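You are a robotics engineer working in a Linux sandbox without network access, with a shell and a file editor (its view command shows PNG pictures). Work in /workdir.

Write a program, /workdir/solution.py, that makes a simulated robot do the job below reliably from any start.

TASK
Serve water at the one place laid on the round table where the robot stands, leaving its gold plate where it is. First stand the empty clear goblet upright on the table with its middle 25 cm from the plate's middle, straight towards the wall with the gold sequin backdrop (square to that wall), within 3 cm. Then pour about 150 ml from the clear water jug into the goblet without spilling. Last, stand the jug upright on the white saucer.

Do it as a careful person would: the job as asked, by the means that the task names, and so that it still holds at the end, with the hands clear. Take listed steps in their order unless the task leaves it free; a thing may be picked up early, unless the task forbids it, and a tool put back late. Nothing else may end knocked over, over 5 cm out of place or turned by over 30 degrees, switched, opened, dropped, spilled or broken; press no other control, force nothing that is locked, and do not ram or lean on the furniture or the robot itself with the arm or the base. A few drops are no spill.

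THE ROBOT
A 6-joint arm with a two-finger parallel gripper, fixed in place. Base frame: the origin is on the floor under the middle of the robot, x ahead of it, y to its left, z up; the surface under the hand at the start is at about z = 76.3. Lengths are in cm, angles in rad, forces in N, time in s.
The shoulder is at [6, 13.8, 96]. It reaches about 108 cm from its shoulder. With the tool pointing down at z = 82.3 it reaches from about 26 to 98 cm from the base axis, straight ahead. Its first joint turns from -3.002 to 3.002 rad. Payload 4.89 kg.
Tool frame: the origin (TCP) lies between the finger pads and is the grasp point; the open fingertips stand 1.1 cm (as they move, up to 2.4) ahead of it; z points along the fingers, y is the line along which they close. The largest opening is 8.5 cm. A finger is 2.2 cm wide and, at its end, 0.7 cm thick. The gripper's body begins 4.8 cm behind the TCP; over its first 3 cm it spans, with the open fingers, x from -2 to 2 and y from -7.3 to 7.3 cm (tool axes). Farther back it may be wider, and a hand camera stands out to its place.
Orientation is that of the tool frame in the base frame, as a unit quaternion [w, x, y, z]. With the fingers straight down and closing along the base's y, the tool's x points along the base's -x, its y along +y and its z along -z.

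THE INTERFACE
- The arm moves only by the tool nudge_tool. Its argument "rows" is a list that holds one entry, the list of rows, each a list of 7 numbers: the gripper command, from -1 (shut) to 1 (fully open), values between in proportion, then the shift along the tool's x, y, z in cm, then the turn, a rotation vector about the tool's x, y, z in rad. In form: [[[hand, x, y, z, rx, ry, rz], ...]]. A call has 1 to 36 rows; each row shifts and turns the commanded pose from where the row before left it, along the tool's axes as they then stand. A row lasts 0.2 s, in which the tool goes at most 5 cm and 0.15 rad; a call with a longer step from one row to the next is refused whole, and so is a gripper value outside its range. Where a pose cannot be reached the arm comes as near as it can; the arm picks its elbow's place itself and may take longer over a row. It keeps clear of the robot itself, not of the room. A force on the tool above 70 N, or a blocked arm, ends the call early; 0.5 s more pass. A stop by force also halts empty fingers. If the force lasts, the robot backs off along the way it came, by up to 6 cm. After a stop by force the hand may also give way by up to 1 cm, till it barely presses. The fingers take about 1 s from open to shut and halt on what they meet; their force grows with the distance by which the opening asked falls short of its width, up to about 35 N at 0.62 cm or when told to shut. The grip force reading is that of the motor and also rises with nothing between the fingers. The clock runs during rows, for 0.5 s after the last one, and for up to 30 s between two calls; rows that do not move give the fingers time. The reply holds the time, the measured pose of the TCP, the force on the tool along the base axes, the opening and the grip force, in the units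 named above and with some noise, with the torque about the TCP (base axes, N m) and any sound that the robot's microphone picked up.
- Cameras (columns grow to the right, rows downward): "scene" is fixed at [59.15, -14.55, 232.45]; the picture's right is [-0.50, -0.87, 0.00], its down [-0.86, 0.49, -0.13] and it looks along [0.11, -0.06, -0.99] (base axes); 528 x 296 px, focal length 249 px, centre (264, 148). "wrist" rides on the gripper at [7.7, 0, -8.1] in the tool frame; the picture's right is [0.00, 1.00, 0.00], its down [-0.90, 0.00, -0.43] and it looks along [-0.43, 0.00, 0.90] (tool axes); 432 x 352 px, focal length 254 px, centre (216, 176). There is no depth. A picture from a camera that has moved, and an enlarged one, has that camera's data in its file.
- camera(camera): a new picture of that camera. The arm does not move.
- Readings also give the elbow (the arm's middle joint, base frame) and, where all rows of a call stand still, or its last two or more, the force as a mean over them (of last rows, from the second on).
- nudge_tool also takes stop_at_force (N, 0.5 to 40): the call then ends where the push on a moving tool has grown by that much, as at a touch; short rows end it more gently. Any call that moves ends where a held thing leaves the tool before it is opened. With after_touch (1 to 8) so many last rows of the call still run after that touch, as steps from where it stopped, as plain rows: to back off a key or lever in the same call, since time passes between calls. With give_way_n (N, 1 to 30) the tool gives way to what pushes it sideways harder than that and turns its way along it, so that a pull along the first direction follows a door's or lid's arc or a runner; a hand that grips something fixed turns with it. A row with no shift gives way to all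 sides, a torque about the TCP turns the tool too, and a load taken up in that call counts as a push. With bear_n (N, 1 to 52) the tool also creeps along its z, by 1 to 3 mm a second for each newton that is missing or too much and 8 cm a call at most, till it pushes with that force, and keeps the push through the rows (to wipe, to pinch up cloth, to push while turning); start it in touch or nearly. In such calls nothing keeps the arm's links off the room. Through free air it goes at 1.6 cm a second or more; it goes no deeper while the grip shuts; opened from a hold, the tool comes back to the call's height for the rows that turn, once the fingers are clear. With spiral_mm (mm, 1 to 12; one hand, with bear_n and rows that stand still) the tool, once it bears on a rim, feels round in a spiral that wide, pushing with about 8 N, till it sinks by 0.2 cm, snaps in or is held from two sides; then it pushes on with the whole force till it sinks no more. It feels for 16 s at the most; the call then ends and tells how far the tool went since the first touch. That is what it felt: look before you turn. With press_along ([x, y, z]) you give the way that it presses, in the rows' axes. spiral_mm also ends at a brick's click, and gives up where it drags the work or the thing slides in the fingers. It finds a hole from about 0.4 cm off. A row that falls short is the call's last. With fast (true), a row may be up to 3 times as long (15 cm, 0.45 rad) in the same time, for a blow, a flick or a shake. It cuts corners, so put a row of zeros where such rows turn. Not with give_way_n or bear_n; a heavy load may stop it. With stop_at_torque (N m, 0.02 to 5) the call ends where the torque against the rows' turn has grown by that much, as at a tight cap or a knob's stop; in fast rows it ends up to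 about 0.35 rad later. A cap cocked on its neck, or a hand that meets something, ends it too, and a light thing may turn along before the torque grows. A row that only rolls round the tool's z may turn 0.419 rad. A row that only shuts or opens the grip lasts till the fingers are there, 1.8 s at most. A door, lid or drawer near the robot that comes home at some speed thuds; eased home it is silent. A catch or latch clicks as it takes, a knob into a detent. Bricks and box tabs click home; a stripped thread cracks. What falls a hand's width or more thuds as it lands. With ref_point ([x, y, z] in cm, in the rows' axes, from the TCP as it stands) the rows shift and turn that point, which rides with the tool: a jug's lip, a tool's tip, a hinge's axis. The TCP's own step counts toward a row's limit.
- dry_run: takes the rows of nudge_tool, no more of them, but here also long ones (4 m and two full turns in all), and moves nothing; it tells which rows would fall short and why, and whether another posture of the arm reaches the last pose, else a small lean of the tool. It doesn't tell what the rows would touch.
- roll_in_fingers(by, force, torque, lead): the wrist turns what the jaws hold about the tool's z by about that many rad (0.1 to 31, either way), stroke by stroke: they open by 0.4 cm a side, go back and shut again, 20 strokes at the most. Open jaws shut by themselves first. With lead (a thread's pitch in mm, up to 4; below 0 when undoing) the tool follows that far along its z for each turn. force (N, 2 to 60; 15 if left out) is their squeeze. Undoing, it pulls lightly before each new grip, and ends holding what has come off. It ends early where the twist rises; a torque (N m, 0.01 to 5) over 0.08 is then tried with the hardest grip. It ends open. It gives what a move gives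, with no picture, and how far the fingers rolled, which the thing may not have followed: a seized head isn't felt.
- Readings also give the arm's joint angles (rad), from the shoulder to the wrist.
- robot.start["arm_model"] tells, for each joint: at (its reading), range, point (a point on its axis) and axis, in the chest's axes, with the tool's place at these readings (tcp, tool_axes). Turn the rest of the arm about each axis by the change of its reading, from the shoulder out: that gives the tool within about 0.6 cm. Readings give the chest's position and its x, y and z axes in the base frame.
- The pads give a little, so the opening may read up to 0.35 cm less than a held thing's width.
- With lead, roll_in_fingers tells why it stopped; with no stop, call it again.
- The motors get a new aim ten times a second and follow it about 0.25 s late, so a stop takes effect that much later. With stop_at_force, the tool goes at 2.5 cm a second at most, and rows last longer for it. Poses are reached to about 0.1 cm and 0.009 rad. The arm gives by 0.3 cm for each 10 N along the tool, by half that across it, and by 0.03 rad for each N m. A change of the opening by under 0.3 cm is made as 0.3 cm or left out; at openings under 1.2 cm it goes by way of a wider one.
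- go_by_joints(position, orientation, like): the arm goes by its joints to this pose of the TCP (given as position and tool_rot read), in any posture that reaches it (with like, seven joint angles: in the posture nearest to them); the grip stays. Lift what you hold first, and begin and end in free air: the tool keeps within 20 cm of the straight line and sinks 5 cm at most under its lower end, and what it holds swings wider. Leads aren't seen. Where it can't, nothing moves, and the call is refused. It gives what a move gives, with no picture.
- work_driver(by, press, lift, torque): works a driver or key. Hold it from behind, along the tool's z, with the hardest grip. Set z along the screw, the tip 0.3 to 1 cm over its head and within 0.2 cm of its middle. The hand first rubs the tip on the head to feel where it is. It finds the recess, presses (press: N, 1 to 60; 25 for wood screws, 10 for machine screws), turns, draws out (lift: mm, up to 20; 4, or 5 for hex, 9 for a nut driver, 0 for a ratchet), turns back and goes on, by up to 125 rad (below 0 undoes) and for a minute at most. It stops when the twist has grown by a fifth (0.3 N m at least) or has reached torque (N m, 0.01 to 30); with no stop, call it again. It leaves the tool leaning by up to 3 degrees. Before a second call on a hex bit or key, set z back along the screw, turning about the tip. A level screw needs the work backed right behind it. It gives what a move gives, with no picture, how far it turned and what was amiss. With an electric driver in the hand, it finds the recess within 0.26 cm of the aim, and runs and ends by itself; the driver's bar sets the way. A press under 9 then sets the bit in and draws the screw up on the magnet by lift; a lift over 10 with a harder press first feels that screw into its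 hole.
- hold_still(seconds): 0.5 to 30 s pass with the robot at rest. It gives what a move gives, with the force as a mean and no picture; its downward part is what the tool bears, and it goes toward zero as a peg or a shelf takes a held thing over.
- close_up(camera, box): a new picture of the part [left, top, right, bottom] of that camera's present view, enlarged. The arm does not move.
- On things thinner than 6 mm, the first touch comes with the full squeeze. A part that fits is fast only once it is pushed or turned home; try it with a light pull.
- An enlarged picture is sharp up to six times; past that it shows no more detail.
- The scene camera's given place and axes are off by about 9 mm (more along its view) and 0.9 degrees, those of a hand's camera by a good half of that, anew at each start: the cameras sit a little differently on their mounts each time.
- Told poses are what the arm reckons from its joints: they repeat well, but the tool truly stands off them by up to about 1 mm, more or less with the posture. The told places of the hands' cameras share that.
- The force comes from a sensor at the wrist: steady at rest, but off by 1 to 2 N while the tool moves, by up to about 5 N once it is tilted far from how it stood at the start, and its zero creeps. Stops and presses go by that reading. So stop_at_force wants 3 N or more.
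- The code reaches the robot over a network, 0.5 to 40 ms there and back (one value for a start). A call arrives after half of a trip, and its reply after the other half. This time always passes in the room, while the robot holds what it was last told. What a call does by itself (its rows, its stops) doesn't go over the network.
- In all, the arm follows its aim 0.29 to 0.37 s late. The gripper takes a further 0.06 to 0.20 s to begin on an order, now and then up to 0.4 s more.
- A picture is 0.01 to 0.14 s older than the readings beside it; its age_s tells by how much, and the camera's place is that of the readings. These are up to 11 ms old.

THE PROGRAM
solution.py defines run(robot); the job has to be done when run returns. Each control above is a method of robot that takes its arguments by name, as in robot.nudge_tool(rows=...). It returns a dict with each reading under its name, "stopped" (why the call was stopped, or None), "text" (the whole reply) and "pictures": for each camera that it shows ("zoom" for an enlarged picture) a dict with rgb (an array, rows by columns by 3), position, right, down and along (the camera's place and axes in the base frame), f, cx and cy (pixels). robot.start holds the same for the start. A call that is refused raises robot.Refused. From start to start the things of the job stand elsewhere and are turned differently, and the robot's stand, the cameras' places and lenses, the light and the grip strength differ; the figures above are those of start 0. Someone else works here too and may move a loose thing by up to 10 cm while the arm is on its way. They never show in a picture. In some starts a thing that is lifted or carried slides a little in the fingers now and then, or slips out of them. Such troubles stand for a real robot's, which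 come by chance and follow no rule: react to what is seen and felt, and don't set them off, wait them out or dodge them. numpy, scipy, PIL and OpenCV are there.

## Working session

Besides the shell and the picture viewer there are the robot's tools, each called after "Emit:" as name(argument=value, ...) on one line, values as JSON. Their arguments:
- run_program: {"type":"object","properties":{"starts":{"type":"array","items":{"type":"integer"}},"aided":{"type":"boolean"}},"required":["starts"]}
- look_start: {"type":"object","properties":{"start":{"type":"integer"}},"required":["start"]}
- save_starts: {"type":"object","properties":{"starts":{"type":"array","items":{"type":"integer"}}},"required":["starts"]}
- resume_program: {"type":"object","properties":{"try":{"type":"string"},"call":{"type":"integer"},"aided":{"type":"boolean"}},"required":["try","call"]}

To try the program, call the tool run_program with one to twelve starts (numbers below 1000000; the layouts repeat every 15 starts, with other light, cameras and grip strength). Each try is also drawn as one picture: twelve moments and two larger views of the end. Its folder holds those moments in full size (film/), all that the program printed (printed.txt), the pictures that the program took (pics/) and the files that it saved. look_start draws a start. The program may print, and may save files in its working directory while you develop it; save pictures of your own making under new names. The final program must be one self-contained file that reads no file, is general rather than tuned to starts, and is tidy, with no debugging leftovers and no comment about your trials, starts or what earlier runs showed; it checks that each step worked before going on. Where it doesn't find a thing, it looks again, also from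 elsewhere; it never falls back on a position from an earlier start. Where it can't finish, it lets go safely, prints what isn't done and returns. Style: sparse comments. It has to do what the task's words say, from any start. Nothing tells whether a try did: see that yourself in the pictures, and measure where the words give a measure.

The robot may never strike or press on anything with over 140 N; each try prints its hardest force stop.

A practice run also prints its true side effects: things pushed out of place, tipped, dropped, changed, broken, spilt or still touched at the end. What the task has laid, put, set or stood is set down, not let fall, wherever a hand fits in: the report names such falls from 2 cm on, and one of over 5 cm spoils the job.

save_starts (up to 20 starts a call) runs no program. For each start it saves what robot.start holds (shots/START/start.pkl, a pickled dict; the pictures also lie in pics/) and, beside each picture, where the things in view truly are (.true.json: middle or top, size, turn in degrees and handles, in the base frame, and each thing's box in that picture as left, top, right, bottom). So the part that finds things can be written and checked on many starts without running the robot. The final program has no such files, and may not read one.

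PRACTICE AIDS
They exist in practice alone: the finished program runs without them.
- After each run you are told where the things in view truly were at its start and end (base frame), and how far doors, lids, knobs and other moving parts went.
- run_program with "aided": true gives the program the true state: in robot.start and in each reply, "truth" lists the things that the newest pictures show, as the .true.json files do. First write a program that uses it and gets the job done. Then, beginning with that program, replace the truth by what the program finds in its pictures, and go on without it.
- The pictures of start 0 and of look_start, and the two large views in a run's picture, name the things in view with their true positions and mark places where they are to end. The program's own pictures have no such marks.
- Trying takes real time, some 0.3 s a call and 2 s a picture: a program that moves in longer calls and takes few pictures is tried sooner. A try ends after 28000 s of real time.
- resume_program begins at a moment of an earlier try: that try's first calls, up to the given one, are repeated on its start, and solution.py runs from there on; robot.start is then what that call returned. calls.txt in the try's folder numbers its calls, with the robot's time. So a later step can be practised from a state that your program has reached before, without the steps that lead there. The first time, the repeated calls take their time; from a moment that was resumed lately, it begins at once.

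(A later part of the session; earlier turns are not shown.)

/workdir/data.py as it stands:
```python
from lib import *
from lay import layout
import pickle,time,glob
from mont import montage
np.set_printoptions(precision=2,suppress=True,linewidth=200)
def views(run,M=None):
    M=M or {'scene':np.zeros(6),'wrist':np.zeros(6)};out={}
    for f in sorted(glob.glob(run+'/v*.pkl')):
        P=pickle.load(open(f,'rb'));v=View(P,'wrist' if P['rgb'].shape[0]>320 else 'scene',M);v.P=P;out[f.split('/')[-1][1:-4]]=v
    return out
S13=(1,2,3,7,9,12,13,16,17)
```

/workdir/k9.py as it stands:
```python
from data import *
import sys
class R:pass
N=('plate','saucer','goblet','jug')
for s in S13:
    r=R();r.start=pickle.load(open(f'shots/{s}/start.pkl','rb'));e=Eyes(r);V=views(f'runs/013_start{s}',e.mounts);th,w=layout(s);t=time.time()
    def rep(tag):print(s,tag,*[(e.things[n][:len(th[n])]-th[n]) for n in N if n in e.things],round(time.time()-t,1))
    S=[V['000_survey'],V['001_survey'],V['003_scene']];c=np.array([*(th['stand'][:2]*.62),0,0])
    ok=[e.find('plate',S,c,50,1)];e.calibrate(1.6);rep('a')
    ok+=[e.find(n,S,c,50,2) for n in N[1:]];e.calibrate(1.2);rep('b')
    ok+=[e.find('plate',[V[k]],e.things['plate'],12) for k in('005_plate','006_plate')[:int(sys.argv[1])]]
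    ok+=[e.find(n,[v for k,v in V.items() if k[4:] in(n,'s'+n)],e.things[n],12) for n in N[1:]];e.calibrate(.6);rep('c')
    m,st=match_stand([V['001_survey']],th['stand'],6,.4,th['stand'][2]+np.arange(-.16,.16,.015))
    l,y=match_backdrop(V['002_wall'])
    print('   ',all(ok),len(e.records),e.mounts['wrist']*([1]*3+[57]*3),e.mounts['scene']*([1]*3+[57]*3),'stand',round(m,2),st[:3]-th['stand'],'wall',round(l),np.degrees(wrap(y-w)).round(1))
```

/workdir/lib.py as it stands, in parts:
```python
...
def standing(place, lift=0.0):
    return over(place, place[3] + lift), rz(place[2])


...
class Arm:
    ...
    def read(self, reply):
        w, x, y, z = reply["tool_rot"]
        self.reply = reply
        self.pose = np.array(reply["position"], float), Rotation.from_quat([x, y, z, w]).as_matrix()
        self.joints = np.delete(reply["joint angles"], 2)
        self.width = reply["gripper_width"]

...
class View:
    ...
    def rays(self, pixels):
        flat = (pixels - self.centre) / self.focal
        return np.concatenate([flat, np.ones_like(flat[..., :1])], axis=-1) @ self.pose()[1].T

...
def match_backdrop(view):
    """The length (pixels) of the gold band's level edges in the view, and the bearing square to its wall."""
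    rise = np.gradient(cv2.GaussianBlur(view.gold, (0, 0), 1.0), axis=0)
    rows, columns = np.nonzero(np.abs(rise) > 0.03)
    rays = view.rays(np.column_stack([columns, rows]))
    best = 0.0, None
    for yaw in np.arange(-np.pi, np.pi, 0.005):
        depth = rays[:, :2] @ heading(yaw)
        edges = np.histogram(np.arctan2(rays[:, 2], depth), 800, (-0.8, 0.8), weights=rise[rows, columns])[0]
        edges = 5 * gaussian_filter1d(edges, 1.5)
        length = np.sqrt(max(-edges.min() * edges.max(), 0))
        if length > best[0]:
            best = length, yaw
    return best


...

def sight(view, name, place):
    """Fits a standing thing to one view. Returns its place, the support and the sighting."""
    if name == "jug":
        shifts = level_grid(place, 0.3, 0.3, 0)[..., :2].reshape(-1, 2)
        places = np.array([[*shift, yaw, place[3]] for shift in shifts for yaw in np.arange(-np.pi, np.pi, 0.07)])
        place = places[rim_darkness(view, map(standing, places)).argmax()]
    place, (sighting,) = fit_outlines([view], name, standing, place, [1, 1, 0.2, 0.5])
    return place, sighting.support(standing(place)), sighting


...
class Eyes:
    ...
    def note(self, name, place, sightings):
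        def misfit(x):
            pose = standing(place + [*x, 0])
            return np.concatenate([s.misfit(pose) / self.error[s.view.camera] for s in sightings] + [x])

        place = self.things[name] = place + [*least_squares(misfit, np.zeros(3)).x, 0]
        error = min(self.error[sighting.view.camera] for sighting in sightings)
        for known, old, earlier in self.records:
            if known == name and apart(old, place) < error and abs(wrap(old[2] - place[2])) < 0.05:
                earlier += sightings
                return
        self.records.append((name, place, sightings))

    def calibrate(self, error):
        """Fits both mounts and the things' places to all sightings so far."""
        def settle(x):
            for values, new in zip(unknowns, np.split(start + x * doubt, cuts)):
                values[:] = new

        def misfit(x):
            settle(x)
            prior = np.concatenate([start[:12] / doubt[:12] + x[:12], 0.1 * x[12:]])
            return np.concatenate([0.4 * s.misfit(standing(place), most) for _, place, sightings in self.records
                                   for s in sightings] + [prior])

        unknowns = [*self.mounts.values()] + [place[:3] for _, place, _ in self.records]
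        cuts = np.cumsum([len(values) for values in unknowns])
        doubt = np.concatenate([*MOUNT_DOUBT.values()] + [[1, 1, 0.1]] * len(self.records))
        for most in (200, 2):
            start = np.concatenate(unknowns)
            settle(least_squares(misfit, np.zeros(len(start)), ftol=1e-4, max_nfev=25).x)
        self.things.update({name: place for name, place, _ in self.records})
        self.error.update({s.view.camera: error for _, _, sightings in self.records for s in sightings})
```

View /workdir/pics/m.png

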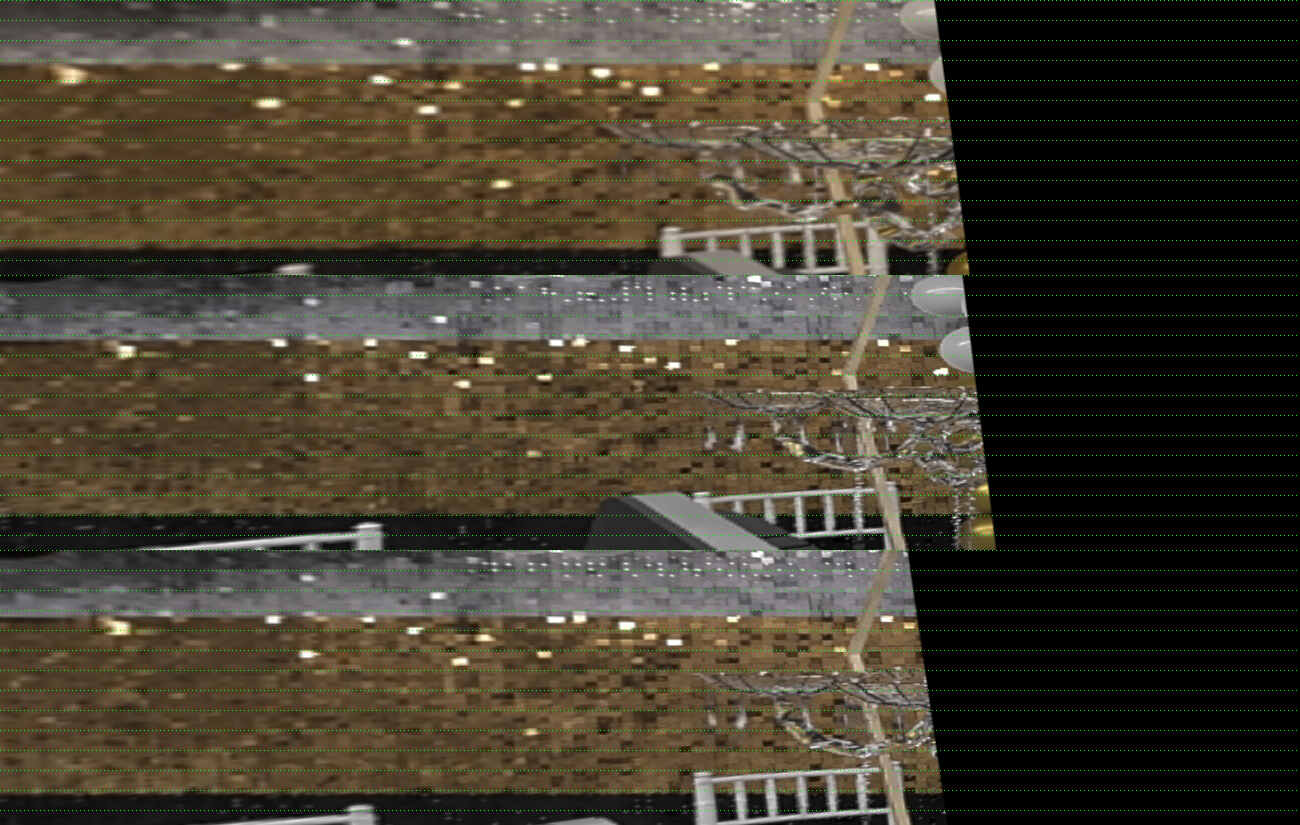

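```bash
cd /workdir && python3 - <<'E'
s=open('src/e_view.py').read()
s=s.replace('''        edges = np.histogram(np.arctan2(rays[:, 2], depth), 800, (-0.8, 0.8), weights=rise[rows, columns])[0]
        edges = 5 * gaussian_filter1d(edges, 1.5)
''','''        weights = rise[rows, columns] / np.hypot(rays[:, 2], depth)
        edges = np.histogram(np.arctan2(rays[:, 2], depth), 800, (-0.8, 0.8), weights=weights)[0]
        edges = 6 * gaussian_filter1d(edges, 1.5)
''')
open('src/e_view.py','w').write(s)
s=open('src/g_fit.py').read()
s=s.replace("standing, place, [1, 1, 0.2, 0.5])","standing, place, [*freedom(name), 0.5])")
s=s.replace("def sight(",'''def freedom(name):
    """The scales on which a thing's x, y and yaw are fitted; round things have no yaw."""
    return np.array([1, 1, 0.2 * (name == "jug")])


def sight(''')
open('src/g_fit.py','w').write(s)
s=open('src/h_eyes.py').read()
s=s.replace("pose = standing(place + [*x, 0])","pose = standing(place + [*x * freedom(name), 0])").replace("np.zeros(3)).x, 0]","np.zeros(3)).x * freedom(name), 0]").replace("[[1, 1, 0.1]] * len(self.records)","[freedom(name) for name, _, _ in self.records]")
open('src/h_eyes.py','w').write(s)
E
cat src/[a-h]_*.py > lib.py; python3 k9.py 2 | grep -v ' a '
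```

```text
1 b [ 0.09 -0.2 ] [ 0.13 -0.18] [ 0.05 -0.25] [ 0.05 -0.39 -0.01] 1.7
1 c [0.04 0.05] [0.07 0.1 ] [0.06 0.06] [-0.1  -0.08 -0.01] 2.3
    True 4 [-0.69 -0.18  0.49  0.09  0.21 -0.11] [ 0.1  -0.24 -0.51  0.41 -0.18  0.23] stand 0.62 [-0.4   0.   -0.01] wall 152 0.8
2 b [ 0.19 -0.  ] [ 0.23 -0.03] [ 0.22 -0.1 ] [ 0.48 -0.09 -6.31] 1.7
2 c [0.   0.04] [ 0.03 -0.01] [-0.   -0.04] [ 0.21 -0.05 -6.3 ] 2.4
    True 4 [ 0.1   0.45 -0.84  0.08  0.19 -0.06] [-0.33 -0.59 -0.72  0.06  0.28 -0.49] stand 0.62 [-0.4   0.   -0.01] wall 135 1.7
3 b [ 0.12 -0.1 ] [ 0.16 -0.09] [ 0.18 -0.16] [ 0.4  -0.11 -0.02] 1.6
3 c [-0.01 -0.08] [ 0.   -0.13] [-0.03 -0.13] [ 0.2  -0.1  -0.01] 2.2
    True 4 [ 0.08 -0.41  0.85 -0.    0.12  0.14] [-0.24  0.1  -1.72 -0.3   0.69 -0.46] stand 0.61 [-0.4  -0.4  -0.01] wall 156 0.8
7 b [ 0.09 -0.13] [ 0.19 -0.05] [ 0.15 -0.12] [-0.05 -0.02 -0.01] 1.6
7 c [-0.07  0.05] [-0.04  0.04] [-0.07  0.01] [-0.26  0.1  -0.02] 2.2
    True 4 [ 0.    0.7  -0.19 -0.61 -0.13  0.45] [-0.32  0.19 -2.09  0.16  1.22 -0.53] stand 0.62 [-0.4   0.   -0.01] wall 148 1.1
9 b [-0.03 -0.09] [ 0.04 -0.12] [ 0.02 -0.19] [ 0.09 -0.03 -0.01] 1.6
9 c [-0.12  0.02] [-0.12 -0.03] [-0.11  0.  ] [-0.11  0.13 -0.01] 2.1
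    True 4 [-0.19 -0.23  0.09  0.26  0.19  0.04] [ 0. -0. -0.  0. -0.  0.] stand 0.62 [0.   0.   0.02] wall 148 1.4
12 b [ 0.03 -0.02] [0.2  0.01] [ 0.15 -0.03] [ 0.11  0.09 -0.  ] 1.6
12 c [0.09 0.02] [0.22 0.01] [0.11 0.01] [ 0.06  0.11 -0.  ] 2.2
    True 4 [ 0.5  -0.21  0.01 -0.48 -0.25 -0.03] [ 0.34 -0.15 -0.53  0.14  0.52  0.12] stand 0.62 [-0.8   0.   -0.02] wall 151 1.7
13 b [-0.03 -0.12] [ 0.19 -0.06] [ 0.12 -0.14] [0.09 0.01 0.  ] 1.6
13 c [ 0.04 -0.06] [0.15 0.01] [ 0.1  -0.06] [0.02 0.09 0.01] 2.2
    True 4 [-0.01 -0.09 -0.52  0.31 -0.14 -0.18] [ 0.01 -0.46 -0.22  0.27  0.23 -0.19] stand 0.62 [-0.8   0.   -0.02] wall 147 1.4
16 b [0.01 0.08] [-0.05  0.13] [0.08 0.17] [-0.15  0.   -0.01] 1.7
16 c [-0.1  -0.13] [-0.07  0.05] [-0.01  0.07] [-0.22 -0.08 -0.01] 2.3
    True 4 [-1.05 -0.68  0.72 -0.5   0.21  0.27] [-0.26 -0.38  0.42  0.55  0.66 -0.12] stand 0.65 [ 0.4 -0.4  0. ] wall 155 1.7
17 b [-0.31  0.05] [-0.19 -0.23] [-0.08 -0.25 -0.03] 1.6Traceback (most recent call last):
  File "/workdir/k9.py", line 12, in <module>
    ok+=[e.find(n,[v for k,v in V.items() if k[4:] in(n,'s'+n)],e.things[n],12) for n in N[1:]];e.calibrate(.6);rep('c')
                                                                ~~~~~~~~^^^
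KeyError: 'goblet'
```

```bash
cd /workdir && ls && wc -l src/* && cat src/a_core.py src/b_things.py src/c_plan.py src/d_arm.py
```

```text
data.py
k0.py
k1.py
k10.py
k2.py
k3.py
k4.py
k5.py
k6.py
k7.py
k8.py
k9.py
lay.py
lib.py
mont.py
old
pics
rect.py
runs
shots
solution.py
src
start0
summ.py
t.py
t2.py
  190 src/a_core.py
   20 src/b_things.py
  171 src/c_plan.py
   95 src/d_arm.py
   40 src/dev.py
   98 src/e_view.py
   56 src/f_outline.py
   80 src/g_fit.py
   87 src/h_eyes.py
   32 src/x1.py
   17 src/x2.py
  886 total
"""Serve water: stand the goblet beyond the plate, pour 150 ml into it, stand the jug on the saucer.

Lengths are in cm, angles in rad, volumes in ml. A pose is a pair (position, rotation matrix).
The place of an upright thing is (x, y, yaw, height of its foot over the table).
"""
from collections import namedtuple

import cv2
import numpy as np
from scipy.ndimage import gaussian_filter1d, map_coordinates
from scipy.optimize import least_squares
from scipy.spatial.transform import Rotation

TABLE = 76.3
GOBLET_FROM_PLATE = 25.0
SERVING = 150.0
UP = np.array([0.0, 0.0, 1.0])


class Trouble(Exception):
    """A step did not work."""


# ---------------------------------------------------------------- geometry

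def rx(a):
    c, s = np.cos(a), np.sin(a)
    return np.array([[1, 0, 0], [0, c, -s], [0, s, c]])


def ry(a):
    c, s = np.cos(a), np.sin(a)
    return np.array([[c, 0, s], [0, 1, 0], [-s, 0, c]])


def rz(a):
    c, s = np.cos(a), np.sin(a)
    return np.array([[c, -s, 0], [s, c, 0], [0, 0, 1]])


def rotation(vector):
    return Rotation.from_rotvec(vector).as_matrix()


def rotvec(matrix):
    return Rotation.from_matrix(matrix).as_rotvec()


def wrap(angle):
    return (angle + np.pi) % (2 * np.pi) - np.pi


def norm(v):
    return np.linalg.norm(v, axis=-1)


def heading(angle):
    return np.array([np.cos(angle), np.sin(angle)])


def bearing(v):
    return np.arctan2(v[1], v[0])


def over(place, height=0.0):
    return np.array([place[0], place[1], TABLE + height])


def pointing(azimuth, pitch):
    """Tool orientation with z along the azimuth, pitched down, and the camera on top."""
    return rz(azimuth) @ ry(pitch) @ np.array([[0, 0, 1], [0, -1, 0], [1, 0, 0.0]])


def compose(a, b):
    return a[0] + a[1] @ b[0], a[1] @ b[1]


def inverse(a):
    return -a[1].T @ a[0], a[1].T


def apply(pose, points):
    return pose[0] + points @ pose[1].T


def standing(place, lift=0.0):
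    return over(place, place[3] + lift), rz(place[2])


def apart(a, b):
    return norm(a[:2] - b[:2])


def ring(radius, height, count=72):
    a = np.linspace(0, 2 * np.pi, count, endpoint=False)
    return np.column_stack([radius * np.cos(a), radius * np.sin(a), np.full(count, height)])


def segment_gap(points, a, b):
    t = np.clip((points - a) @ (b - a) / ((b - a) @ (b - a)), 0, 1)
    return norm(points - a - t[:, None] * (b - a))


def cylinder_gap(points, place, radius, low, high):
    out = norm(points[:, :2] - place[:2]) - radius
    off = np.abs(points[:, 2] - TABLE - (low + high) / 2) - (high - low) / 2
    return np.hypot(np.maximum(out, 0), np.maximum(off, 0)) + np.minimum(np.maximum(out, off), 0)


# ---------------------------------------------------------------- the arm's model

SHOULDER = np.array([6.0, 0.0, 96.0])
UPPER_ARM, FOREARM, WRIST_SIDE, WRIST_LINK, HAND = 42.5, 39.2, 13.4, 10.0, 24.2
TOOL_AT_ZERO = np.array([[-1, 0, 0], [0, 0, 1], [0, 1, 0.0]])
JOINT_LOW = np.array([-2.85, -1.55, 0.25, -1.05, -2.85, -2.95])
JOINT_HIGH = np.array([2.85, 1.85, 2.76, 4.66, 2.85, 2.95])
MAST = np.array([-14.0, -16.0])
HAND_BALLS = np.array([
    [0, 4.6, 0, 1.5], [0, -4.6, 0, 1.5], [0, 4.8, -2.8, 1.8], [0, -4.8, -2.8, 1.8],
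    [0, 4.8, -6.3, 2.8], [0, -4.8, -6.3, 2.8], [0, 0, -6.5, 2.6], [7.7, 0, -9.3, 3.3],
    [4.5, 0, -11, 2.5], [0, 0, -10.5, 4.2], [0, 0, -14.5, 4.4], [0, 0, -19, 4.6],
    [0, 0, -24.2, 5.0], [0, 0, -27, 4.8]])


def joint_places(q):
    """Shoulder, both sides of the elbow, the forearm's end, both wrist joints, and the tool's axes."""
    turn = rz(q[0])
    wrist = turn @ ry(q[1] + q[2] - q[3])
    side = turn[:, 1]
    elbow = SHOULDER + UPPER_ARM * turn @ ry(q[1])[:, 2]
    end = elbow + FOREARM * turn @ ry(q[1] + q[2])[:, 2]
    bend = end + WRIST_SIDE * side
    places = (SHOULDER + 13.8 * side, elbow + 13.8 * side, elbow, end, bend, bend + WRIST_LINK * wrist[:, 0])
    return places, wrist @ rx(-q[4]) @ ry(q[5]) @ TOOL_AT_ZERO


def tool_pose(q):
    places, axes = joint_places(q)
    return places[-1] + HAND * axes[:, 2], axes


def joints_for(pose, flip):
    """Joint angles for a tool pose, with the wrist bent to the side flip (1 or -1), or None."""
    centre = pose[0] - HAND * pose[1][:, 2] - SHOULDER
    reach = norm(centre[:2])
    if reach < WRIST_SIDE + 4:
        return None
    base = bearing(centre) - np.arcsin(WRIST_SIDE / reach)
    m = rz(-base) @ pose[1] @ TOOL_AT_ZERO.T
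    if abs(m[1, 1]) > 0.97:
        return None
    pitch = np.arctan2(-flip * m[0, 1], -flip * m[2, 1])
    end = rz(-base) @ centre - WRIST_LINK * ry(pitch)[:, 0]
    c = (end[0] ** 2 + end[2] ** 2 - UPPER_ARM ** 2 - FOREARM ** 2) / (2 * UPPER_ARM * FOREARM)
    if abs(c) > 1:
        return None
    elbow = np.arccos(c)
    lift = np.arctan2(end[0], end[2]) - np.arctan2(FOREARM * np.sin(elbow), UPPER_ARM + FOREARM * c)
    q = np.array([base, lift, elbow, wrap(lift + elbow - pitch - 1.8) + 1.8,
                  flip * np.arccos(m[1, 1]), np.arctan2(-flip * m[1, 0], flip * m[1, 2])])
    return q if np.all((q > JOINT_LOW) & (q < JOINT_HIGH)) else None


def moved_balls(pose, balls):
    return np.column_stack([apply(pose, balls[:, :3]), balls[:, 3]])


def ball_row(a, b, radius, shares):
    shares = np.asarray(shares)[:, None]
    return np.column_stack([a + shares * (b - a), np.full(len(shares), radius)])


def arm_balls(q, load=None):
    """Balls that cover the arm and its load, and their least gap to the robot itself."""
    (shoulder, upper, elbow, end, bend, wrist), axes = joint_places(q)
    hand = HAND_BALLS if load is None else np.vstack([load, HAND_BALLS])
    hand = moved_balls((wrist + HAND * axes[:, 2], axes), hand)
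    outer = np.vstack([hand, ball_row(end, bend, 4.8, [-0.25, 0.1, 0.5]), ball_row(bend, wrist, 4.8, [-0.3, 0.2])])
    balls = np.vstack([outer, ball_row(elbow, end, 5.2, np.linspace(0.15, 0.9, 6)),
                       ball_row(shoulder, upper, 6.5, np.linspace(0.3, 0.85, 4)),
                       ball_row(elbow, upper, 7.2, [0, 0.55, 1.1])])
    gaps = [segment_gap(hand[:-2, :3], elbow, end) - hand[:-2, 3] - 4.2,
            segment_gap(outer[:, :3], shoulder, upper) - outer[:, 3] - 6.5,
            cylinder_gap(outer[:, :3], SHOULDER, 9, -80, 28) - outer[:, 3],
            cylinder_gap(outer[:, :3], np.zeros(2), 25, -80, 5) - outer[:, 3],
            cylinder_gap(balls[:, :3], MAST, 9.5, -80, 80) - balls[:, 3],
            cylinder_gap(balls[:, :3], MAST, 16, 72, 100) - balls[:, 3]]
    return balls, min(gap.min() for gap in gaps)


# ---------------------------------------------------------------- the things' shapes
# Each in its own frame, with the origin under its middle. The jug's x points to its handle.

PLATE_RADIUS, PLATE_HEIGHT = 16.55, 1.6
SAUCER_RADIUS, SAUCER_HEIGHT, SAUCER_WELL = 7.45, 1.9, 0.6
GOBLET_HEIGHT, STEM_GRIP = 14.8, 3.5
JUG_HEIGHT = 21.0
JUG_LIP = np.array([-6.35, 0.0, 20.9])
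HANDLE_GRIP, HANDLE_SLOPE = np.array([9.9, 0.0, 11.0]), 0.33
HANDLE_LINE = np.array([[4.7, 0, 17.8], [6.8, 0, 18.7], [9.0, 0, 17.7], [10.1, 0, 15.7], [10.3, 0, 13.6],
                        [9.9, 0, 11.0], [9.0, 0, 8.4], [7.8, 0, 6.3], [6.2, 0, 5.3]])
JUG_BALLS = np.vstack(
    [np.column_stack([ring(r - 2, z, 10), np.full(10, 2.2)])
     for r, z in ((5.9, 1.8), (6.0, 5), (5.8, 8.5), (5.4, 12), (4.9, 16), (5.0, 19.4))]
    + [np.column_stack([HANDLE_LINE, np.full(len(HANDLE_LINE), 1.4)]), [[-5.6, 0, 20.4, 0.9]]])
FRAME_CORNERS = np.array([[-16, 0, 113], [-37.3, 0, 58], [-14.7, 0, 1], [14.7, 0, 1], [37.3, 0, 58], [16, 0, 113]])
BULK = {"plate": [(16.7, 0, 1.8)], "saucer": [(7.5, 0, 2.0)], "goblet": [(4.0, 0, GOBLET_HEIGHT)],
        "jug": [(6.0, 0, JUG_HEIGHT + 1)], "stand": [(19, 23, 45), (27, 44, 70)]}


# ---------------------------------------------------------------- planning

def room_gap(balls, things):
    points = balls[:, :3]
    gaps = [points[:, 2] - TABLE]
    for name, place in things.items():
        gaps += [cylinder_gap(points, place, *size) for size in BULK[name]]
        if name == "stand":
            corners = apply(standing(place), FRAME_CORNERS)
            gaps += [segment_gap(points, a, b) - 2.0 for a, b in zip(corners, corners[1:])]
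        if name == "jug":
            gaps.append(segment_gap(points, *apply(standing(place), np.array([[7, 0, 7], [8.4, 0, 16.6]]))) - 3)
    return (np.min(gaps, axis=0) - balls[:, 3]).min()


def clearance(q, things, load=None):
    if q is None:
        return -np.inf
    balls, own_gap = arm_balls(q, load)
    return room_gap(balls, things) if own_gap > 0 else own_gap


def without(things, *names):
    return {name: place for name, place in things.items() if name not in names}


def between(a, b, step):
    count = int(np.ceil(norm((b - a) / step))) or 1
    return a + np.arange(1, count + 1)[:, None] / count * (b - a)


def find_way(start, goal, free, low, high, step, tries=400):
    """Corners of a short free way through a box of states (RRT-connect), or None."""
    def open_way(a, b):
        return all(free(state) for state in rng.permutation(between(a, b, step)))

    def grow(tree, aim, most):
        way = min(tree, key=lambda w: norm((w[-1] - aim) / step))
        last = None
        for state in between(way[-1], aim, step)[:most]:
            if not free(state):
                break
            last = state
        if last is None:
            return None
        tree.append(way + [last])
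        return tree[-1]

    rng = np.random.default_rng(0)
    if open_way(start, goal):
        return [start, goal]
    trees = [[start]], [[goal]]
    for turn in range(tries):
        one = grow(trees[turn % 2], rng.uniform(low, high), 12)
        other = one and grow(trees[1 - turn % 2], one[-1], None)
        if other and np.allclose(one[-1], other[-1]):
            way = (one + other[-2::-1])[::-1 if turn % 2 else 1]
            break
    else:
        return None
    for _ in range(3):
        way = [way[0]] + [state for a, b in zip(way, way[1:]) for state in between(a, b, 4 * step)]
        kept = [0]
        while kept[-1] < len(way) - 1:
            i = kept[-1]
            kept.append(next((j for j in range(len(way) - 1, i + 1, -1) if open_way(way[i], way[j])), i + 1))
        way = [way[i] for i in reversed(kept)]
    return way[::-1]


def handle_grip(side, pitch):
    """The tool's pose in the jug's frame: from one side, with one finger through the handle."""
    axes = ry(HANDLE_SLOPE) @ pointing(side * np.pi / 2, pitch)
    return HANDLE_GRIP - 0.4 * axes[:, 2], axes


def backed_off(pose, distance):
    return pose[0] - distance * pose[1][:, 2], pose[1]


def jug_pose(state):
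    """A jug's state is its lip's place (x, y, z), its handle's bearing and its tilt."""
    axes = rz(state[3]) @ ry(-state[4])
    return state[:3] - axes @ JUG_LIP, axes


def jug_state(pose):
    axes = pose[1]
    return np.array([*apply(pose, JUG_LIP), bearing(axes[:, 1]) - np.pi / 2, np.arctan2(axes[2, 0], axes[2, 2])])


def pouring_state(goblet, yaw, tilt):
    height = GOBLET_HEIGHT + np.interp(tilt, [0.6, 1.05], [5.5, 2.8])
    return np.array([*over(goblet + 0.8 * heading(yaw), height), yaw, tilt])


class JugHold:
    """One way to hold the jug by its handle, and the ways along which it can then be carried."""

    STEP = np.array([2, 2, 2, 0.08, 0.08])
    LIFT, READY_TILT, FULL_TILT = 5.0, 0.8, 1.55

    def __init__(self, side, pitch, flip):
        self.side, self.pitch, self.flip = side, pitch, flip
        self.grip = handle_grip(side, pitch)
        self.load = moved_balls(inverse(self.grip), JUG_BALLS)

    def tool(self, state):
        return compose(jug_pose(state), self.grip)

    def state(self, tool):
        return jug_state(compose(tool, inverse(self.grip)))

    def joints(self, state):
        return joints_for(self.tool(state), self.flip)

    def gap(self, state, things):
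        return clearance(self.joints(state), things, self.load)

    def entry_gap(self, jug, things):
        """The room for the hand as it slips into or out of the handle of the jug at that pose."""
        tool = compose(jug, self.grip)
        return min(clearance(joints_for(backed_off(tool, d), self.flip), things) for d in (0, 3, 6, 9))

    def pouring_gap(self, yaw, things):
        least = np.inf
        for tilt in np.linspace(self.FULL_TILT, self.READY_TILT, 5):
            least = min(least, self.gap(pouring_state(things["goblet"], yaw, tilt), without(things, "goblet")))
            if least < 0:
                break
        return least

    def turns_freely(self, start, goal):
        """Whether the wrist gets from the one state to the other without passing a joint's end."""
        joints = [q for q in map(self.joints, np.linspace(start, goal, 14)) if q is not None]
        return len(joints) > 1 and np.abs(np.diff(joints, axis=0)).max() < 2.5

    def way(self, start, goal, things, tries=500):
        ends = [(state, self.gap(state, things) - 0.3) for state in (start, goal)]

        def free(state):
            margin = min(3.0, *(gap + 0.2 * norm((state - end) / self.STEP) for end, gap in ends))
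            return self.gap(state, things) > margin

        low = np.minimum(start, goal) - [20, 20, 0, 0.6, 0]
        high = np.maximum(start, goal) + [20, 20, 20, 0.6, 0]
        return find_way(start, goal, free, low, high, self.STEP, tries)


def plan_pouring(things):
    """The best hold on the jug and the bearing of its handle while it pours, or None."""
    jug, others = things["jug"], without(things, "jug")
    start = jug_state(standing(jug, JugHold.LIFT))
    options = []
    for hold in [JugHold(side, pitch, flip) for side in (1, -1) for pitch in (0.8, 0.7, 0.6) for flip in (1, -1)]:
        entry = min(hold.entry_gap(standing(jug), others), hold.gap(start, others))
        if entry < 0.5:
            continue
        for turn in np.arange(-np.pi, np.pi, 0.1):
            room = hold.pouring_gap(start[3] + turn, others)
            for whole in (turn, turn - 2 * np.pi * np.sign(turn)) if room > 0.5 else ():
                goal = pouring_state(things["goblet"], start[3] + whole, hold.READY_TILT)
                if hold.turns_freely(start, goal):
                    merit = min(entry, 3) + min(room, 3) + 4 * hold.pitch - 0.4 * abs(whole)
                    options.append((merit, hold, goal))
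    for _, hold, goal in sorted(options, key=lambda option: -option[0])[:12]:
        if hold.way(start, goal, others):
            return hold, goal[3]
    return None


# ---------------------------------------------------------------- moving

FULL_OPENING = 8.5
JOINT_STEP = np.array([0.03, 0.03, 0.04, 0.06, 0.07, 0.14])


class Arm:
    """Moves the tool along given poses and keeps the newest readings."""

    def __init__(self, robot):
        self.robot = robot
        self.opening = FULL_OPENING
        self.read(robot.start)
        self.aim = self.pose

    def read(self, reply):
        w, x, y, z = reply["tool_rot"]
        self.reply = reply
        self.pose = np.array(reply["position"], float), Rotation.from_quat([x, y, z, w]).as_matrix()
        self.joints = np.delete(reply["joint angles"], 2)
        self.width = reply["gripper_width"]

    def send(self, poses, **options):
        """One row for each pose. Returns whether a touch that was asked for ended the move."""
        hand = 2 * self.opening / FULL_OPENING - 1
        for first in range(0, len(poses), 36):
            rows = []
            for pose in poses[first:first + 36]:
                shift, turn = compose(inverse(self.aim), pose)
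                rows.append([float(v) for v in (hand, *shift, *rotvec(turn))])
                self.aim = pose
            self.read(self.robot.nudge_tool(rows=[rows], **options))
            stopped = self.reply["stopped"]
            shift, turn = compose(inverse(self.aim), self.pose)
            if stopped or (first + 36 >= len(poses) and (norm(shift) > 1.5 or norm(rotvec(turn)) > 0.12)):
                self.aim = self.pose
                if stopped and "as was asked" in stopped:
                    return True
                raise Trouble(stopped or "the arm fell short of its aim")
        return False

    def trace(self, poses, speed, **options):
        """Follows closely spaced poses at speed (cm a row), easing in and out."""
        places = np.array([pose[0] for pose in poses])
        axes = np.array([pose[1] for pose in poses])
        turns = rotvec(axes[:-1].transpose(0, 2, 1) @ axes[1:])
        costs = np.maximum(norm(np.diff(places, axis=0)), 32 * norm(turns)) / speed + 1e-9
        count = int(np.ceil(costs.sum())) + 2
        pace = np.minimum(np.minimum(np.arange(count), np.arange(count)[::-1]) + 1, 3)
        marks = np.interp(np.cumsum(pace) / pace.sum() * costs.sum(), np.cumsum([0, *costs]), range(len(poses)))
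        rows = []
        for mark in marks:
            i = min(int(mark), len(turns) - 1)
            share = mark - i
            rows.append((places[i] + share * (places[i + 1] - places[i]), axes[i] @ rotation(share * turns[i])))
        return self.send(rows, **options)

    def line(self, pose, speed=2.0, **options):
        return self.trace([self.aim, pose], speed, **options)

    def shift(self, by, speed=1.0, **options):
        return self.line((self.aim[0] + by, self.aim[1]), speed, **options)

    def grip(self, opening):
        self.opening = opening
        self.send([self.aim] * 3)

    def rest(self, seconds=0.5):
        """Waits, and returns the mean force."""
        self.read(self.robot.hold_still(seconds=seconds))
        return np.array(self.reply["mean force"])

    def travel(self, goal, things):
        """Takes the empty hand to the joint angles goal, clear of all things."""
        for _ in range(3):
            start = self.joints
            ends = [(q, clearance(q, things) - 0.3) for q in (start, goal)]

            def free(q):
                margin = min(4.0, *(gap + 0.25 * norm((q - end) / JOINT_STEP) for end, gap in ends))
                return clearance(q, things) > margin

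            low = np.maximum(np.minimum(start, goal) - 0.7, JOINT_LOW)
            high = np.minimum(np.maximum(start, goal) + 0.7, JOINT_HIGH)
            way = find_way(start, goal, free, low, high, JOINT_STEP, tries=1500)
            if way is None:
                raise Trouble("there is no free way for the arm")
            states = [q for a, b in zip(way, way[1:]) for q in between(a, b, JOINT_STEP / 2)]
            self.trace([self.aim] + [tool_pose(q) for q in states], 3.5)
            self.rest()
            if np.abs(self.joints - goal).max() < 0.1:
                return
        raise Trouble("the arm did not reach its posture")
```

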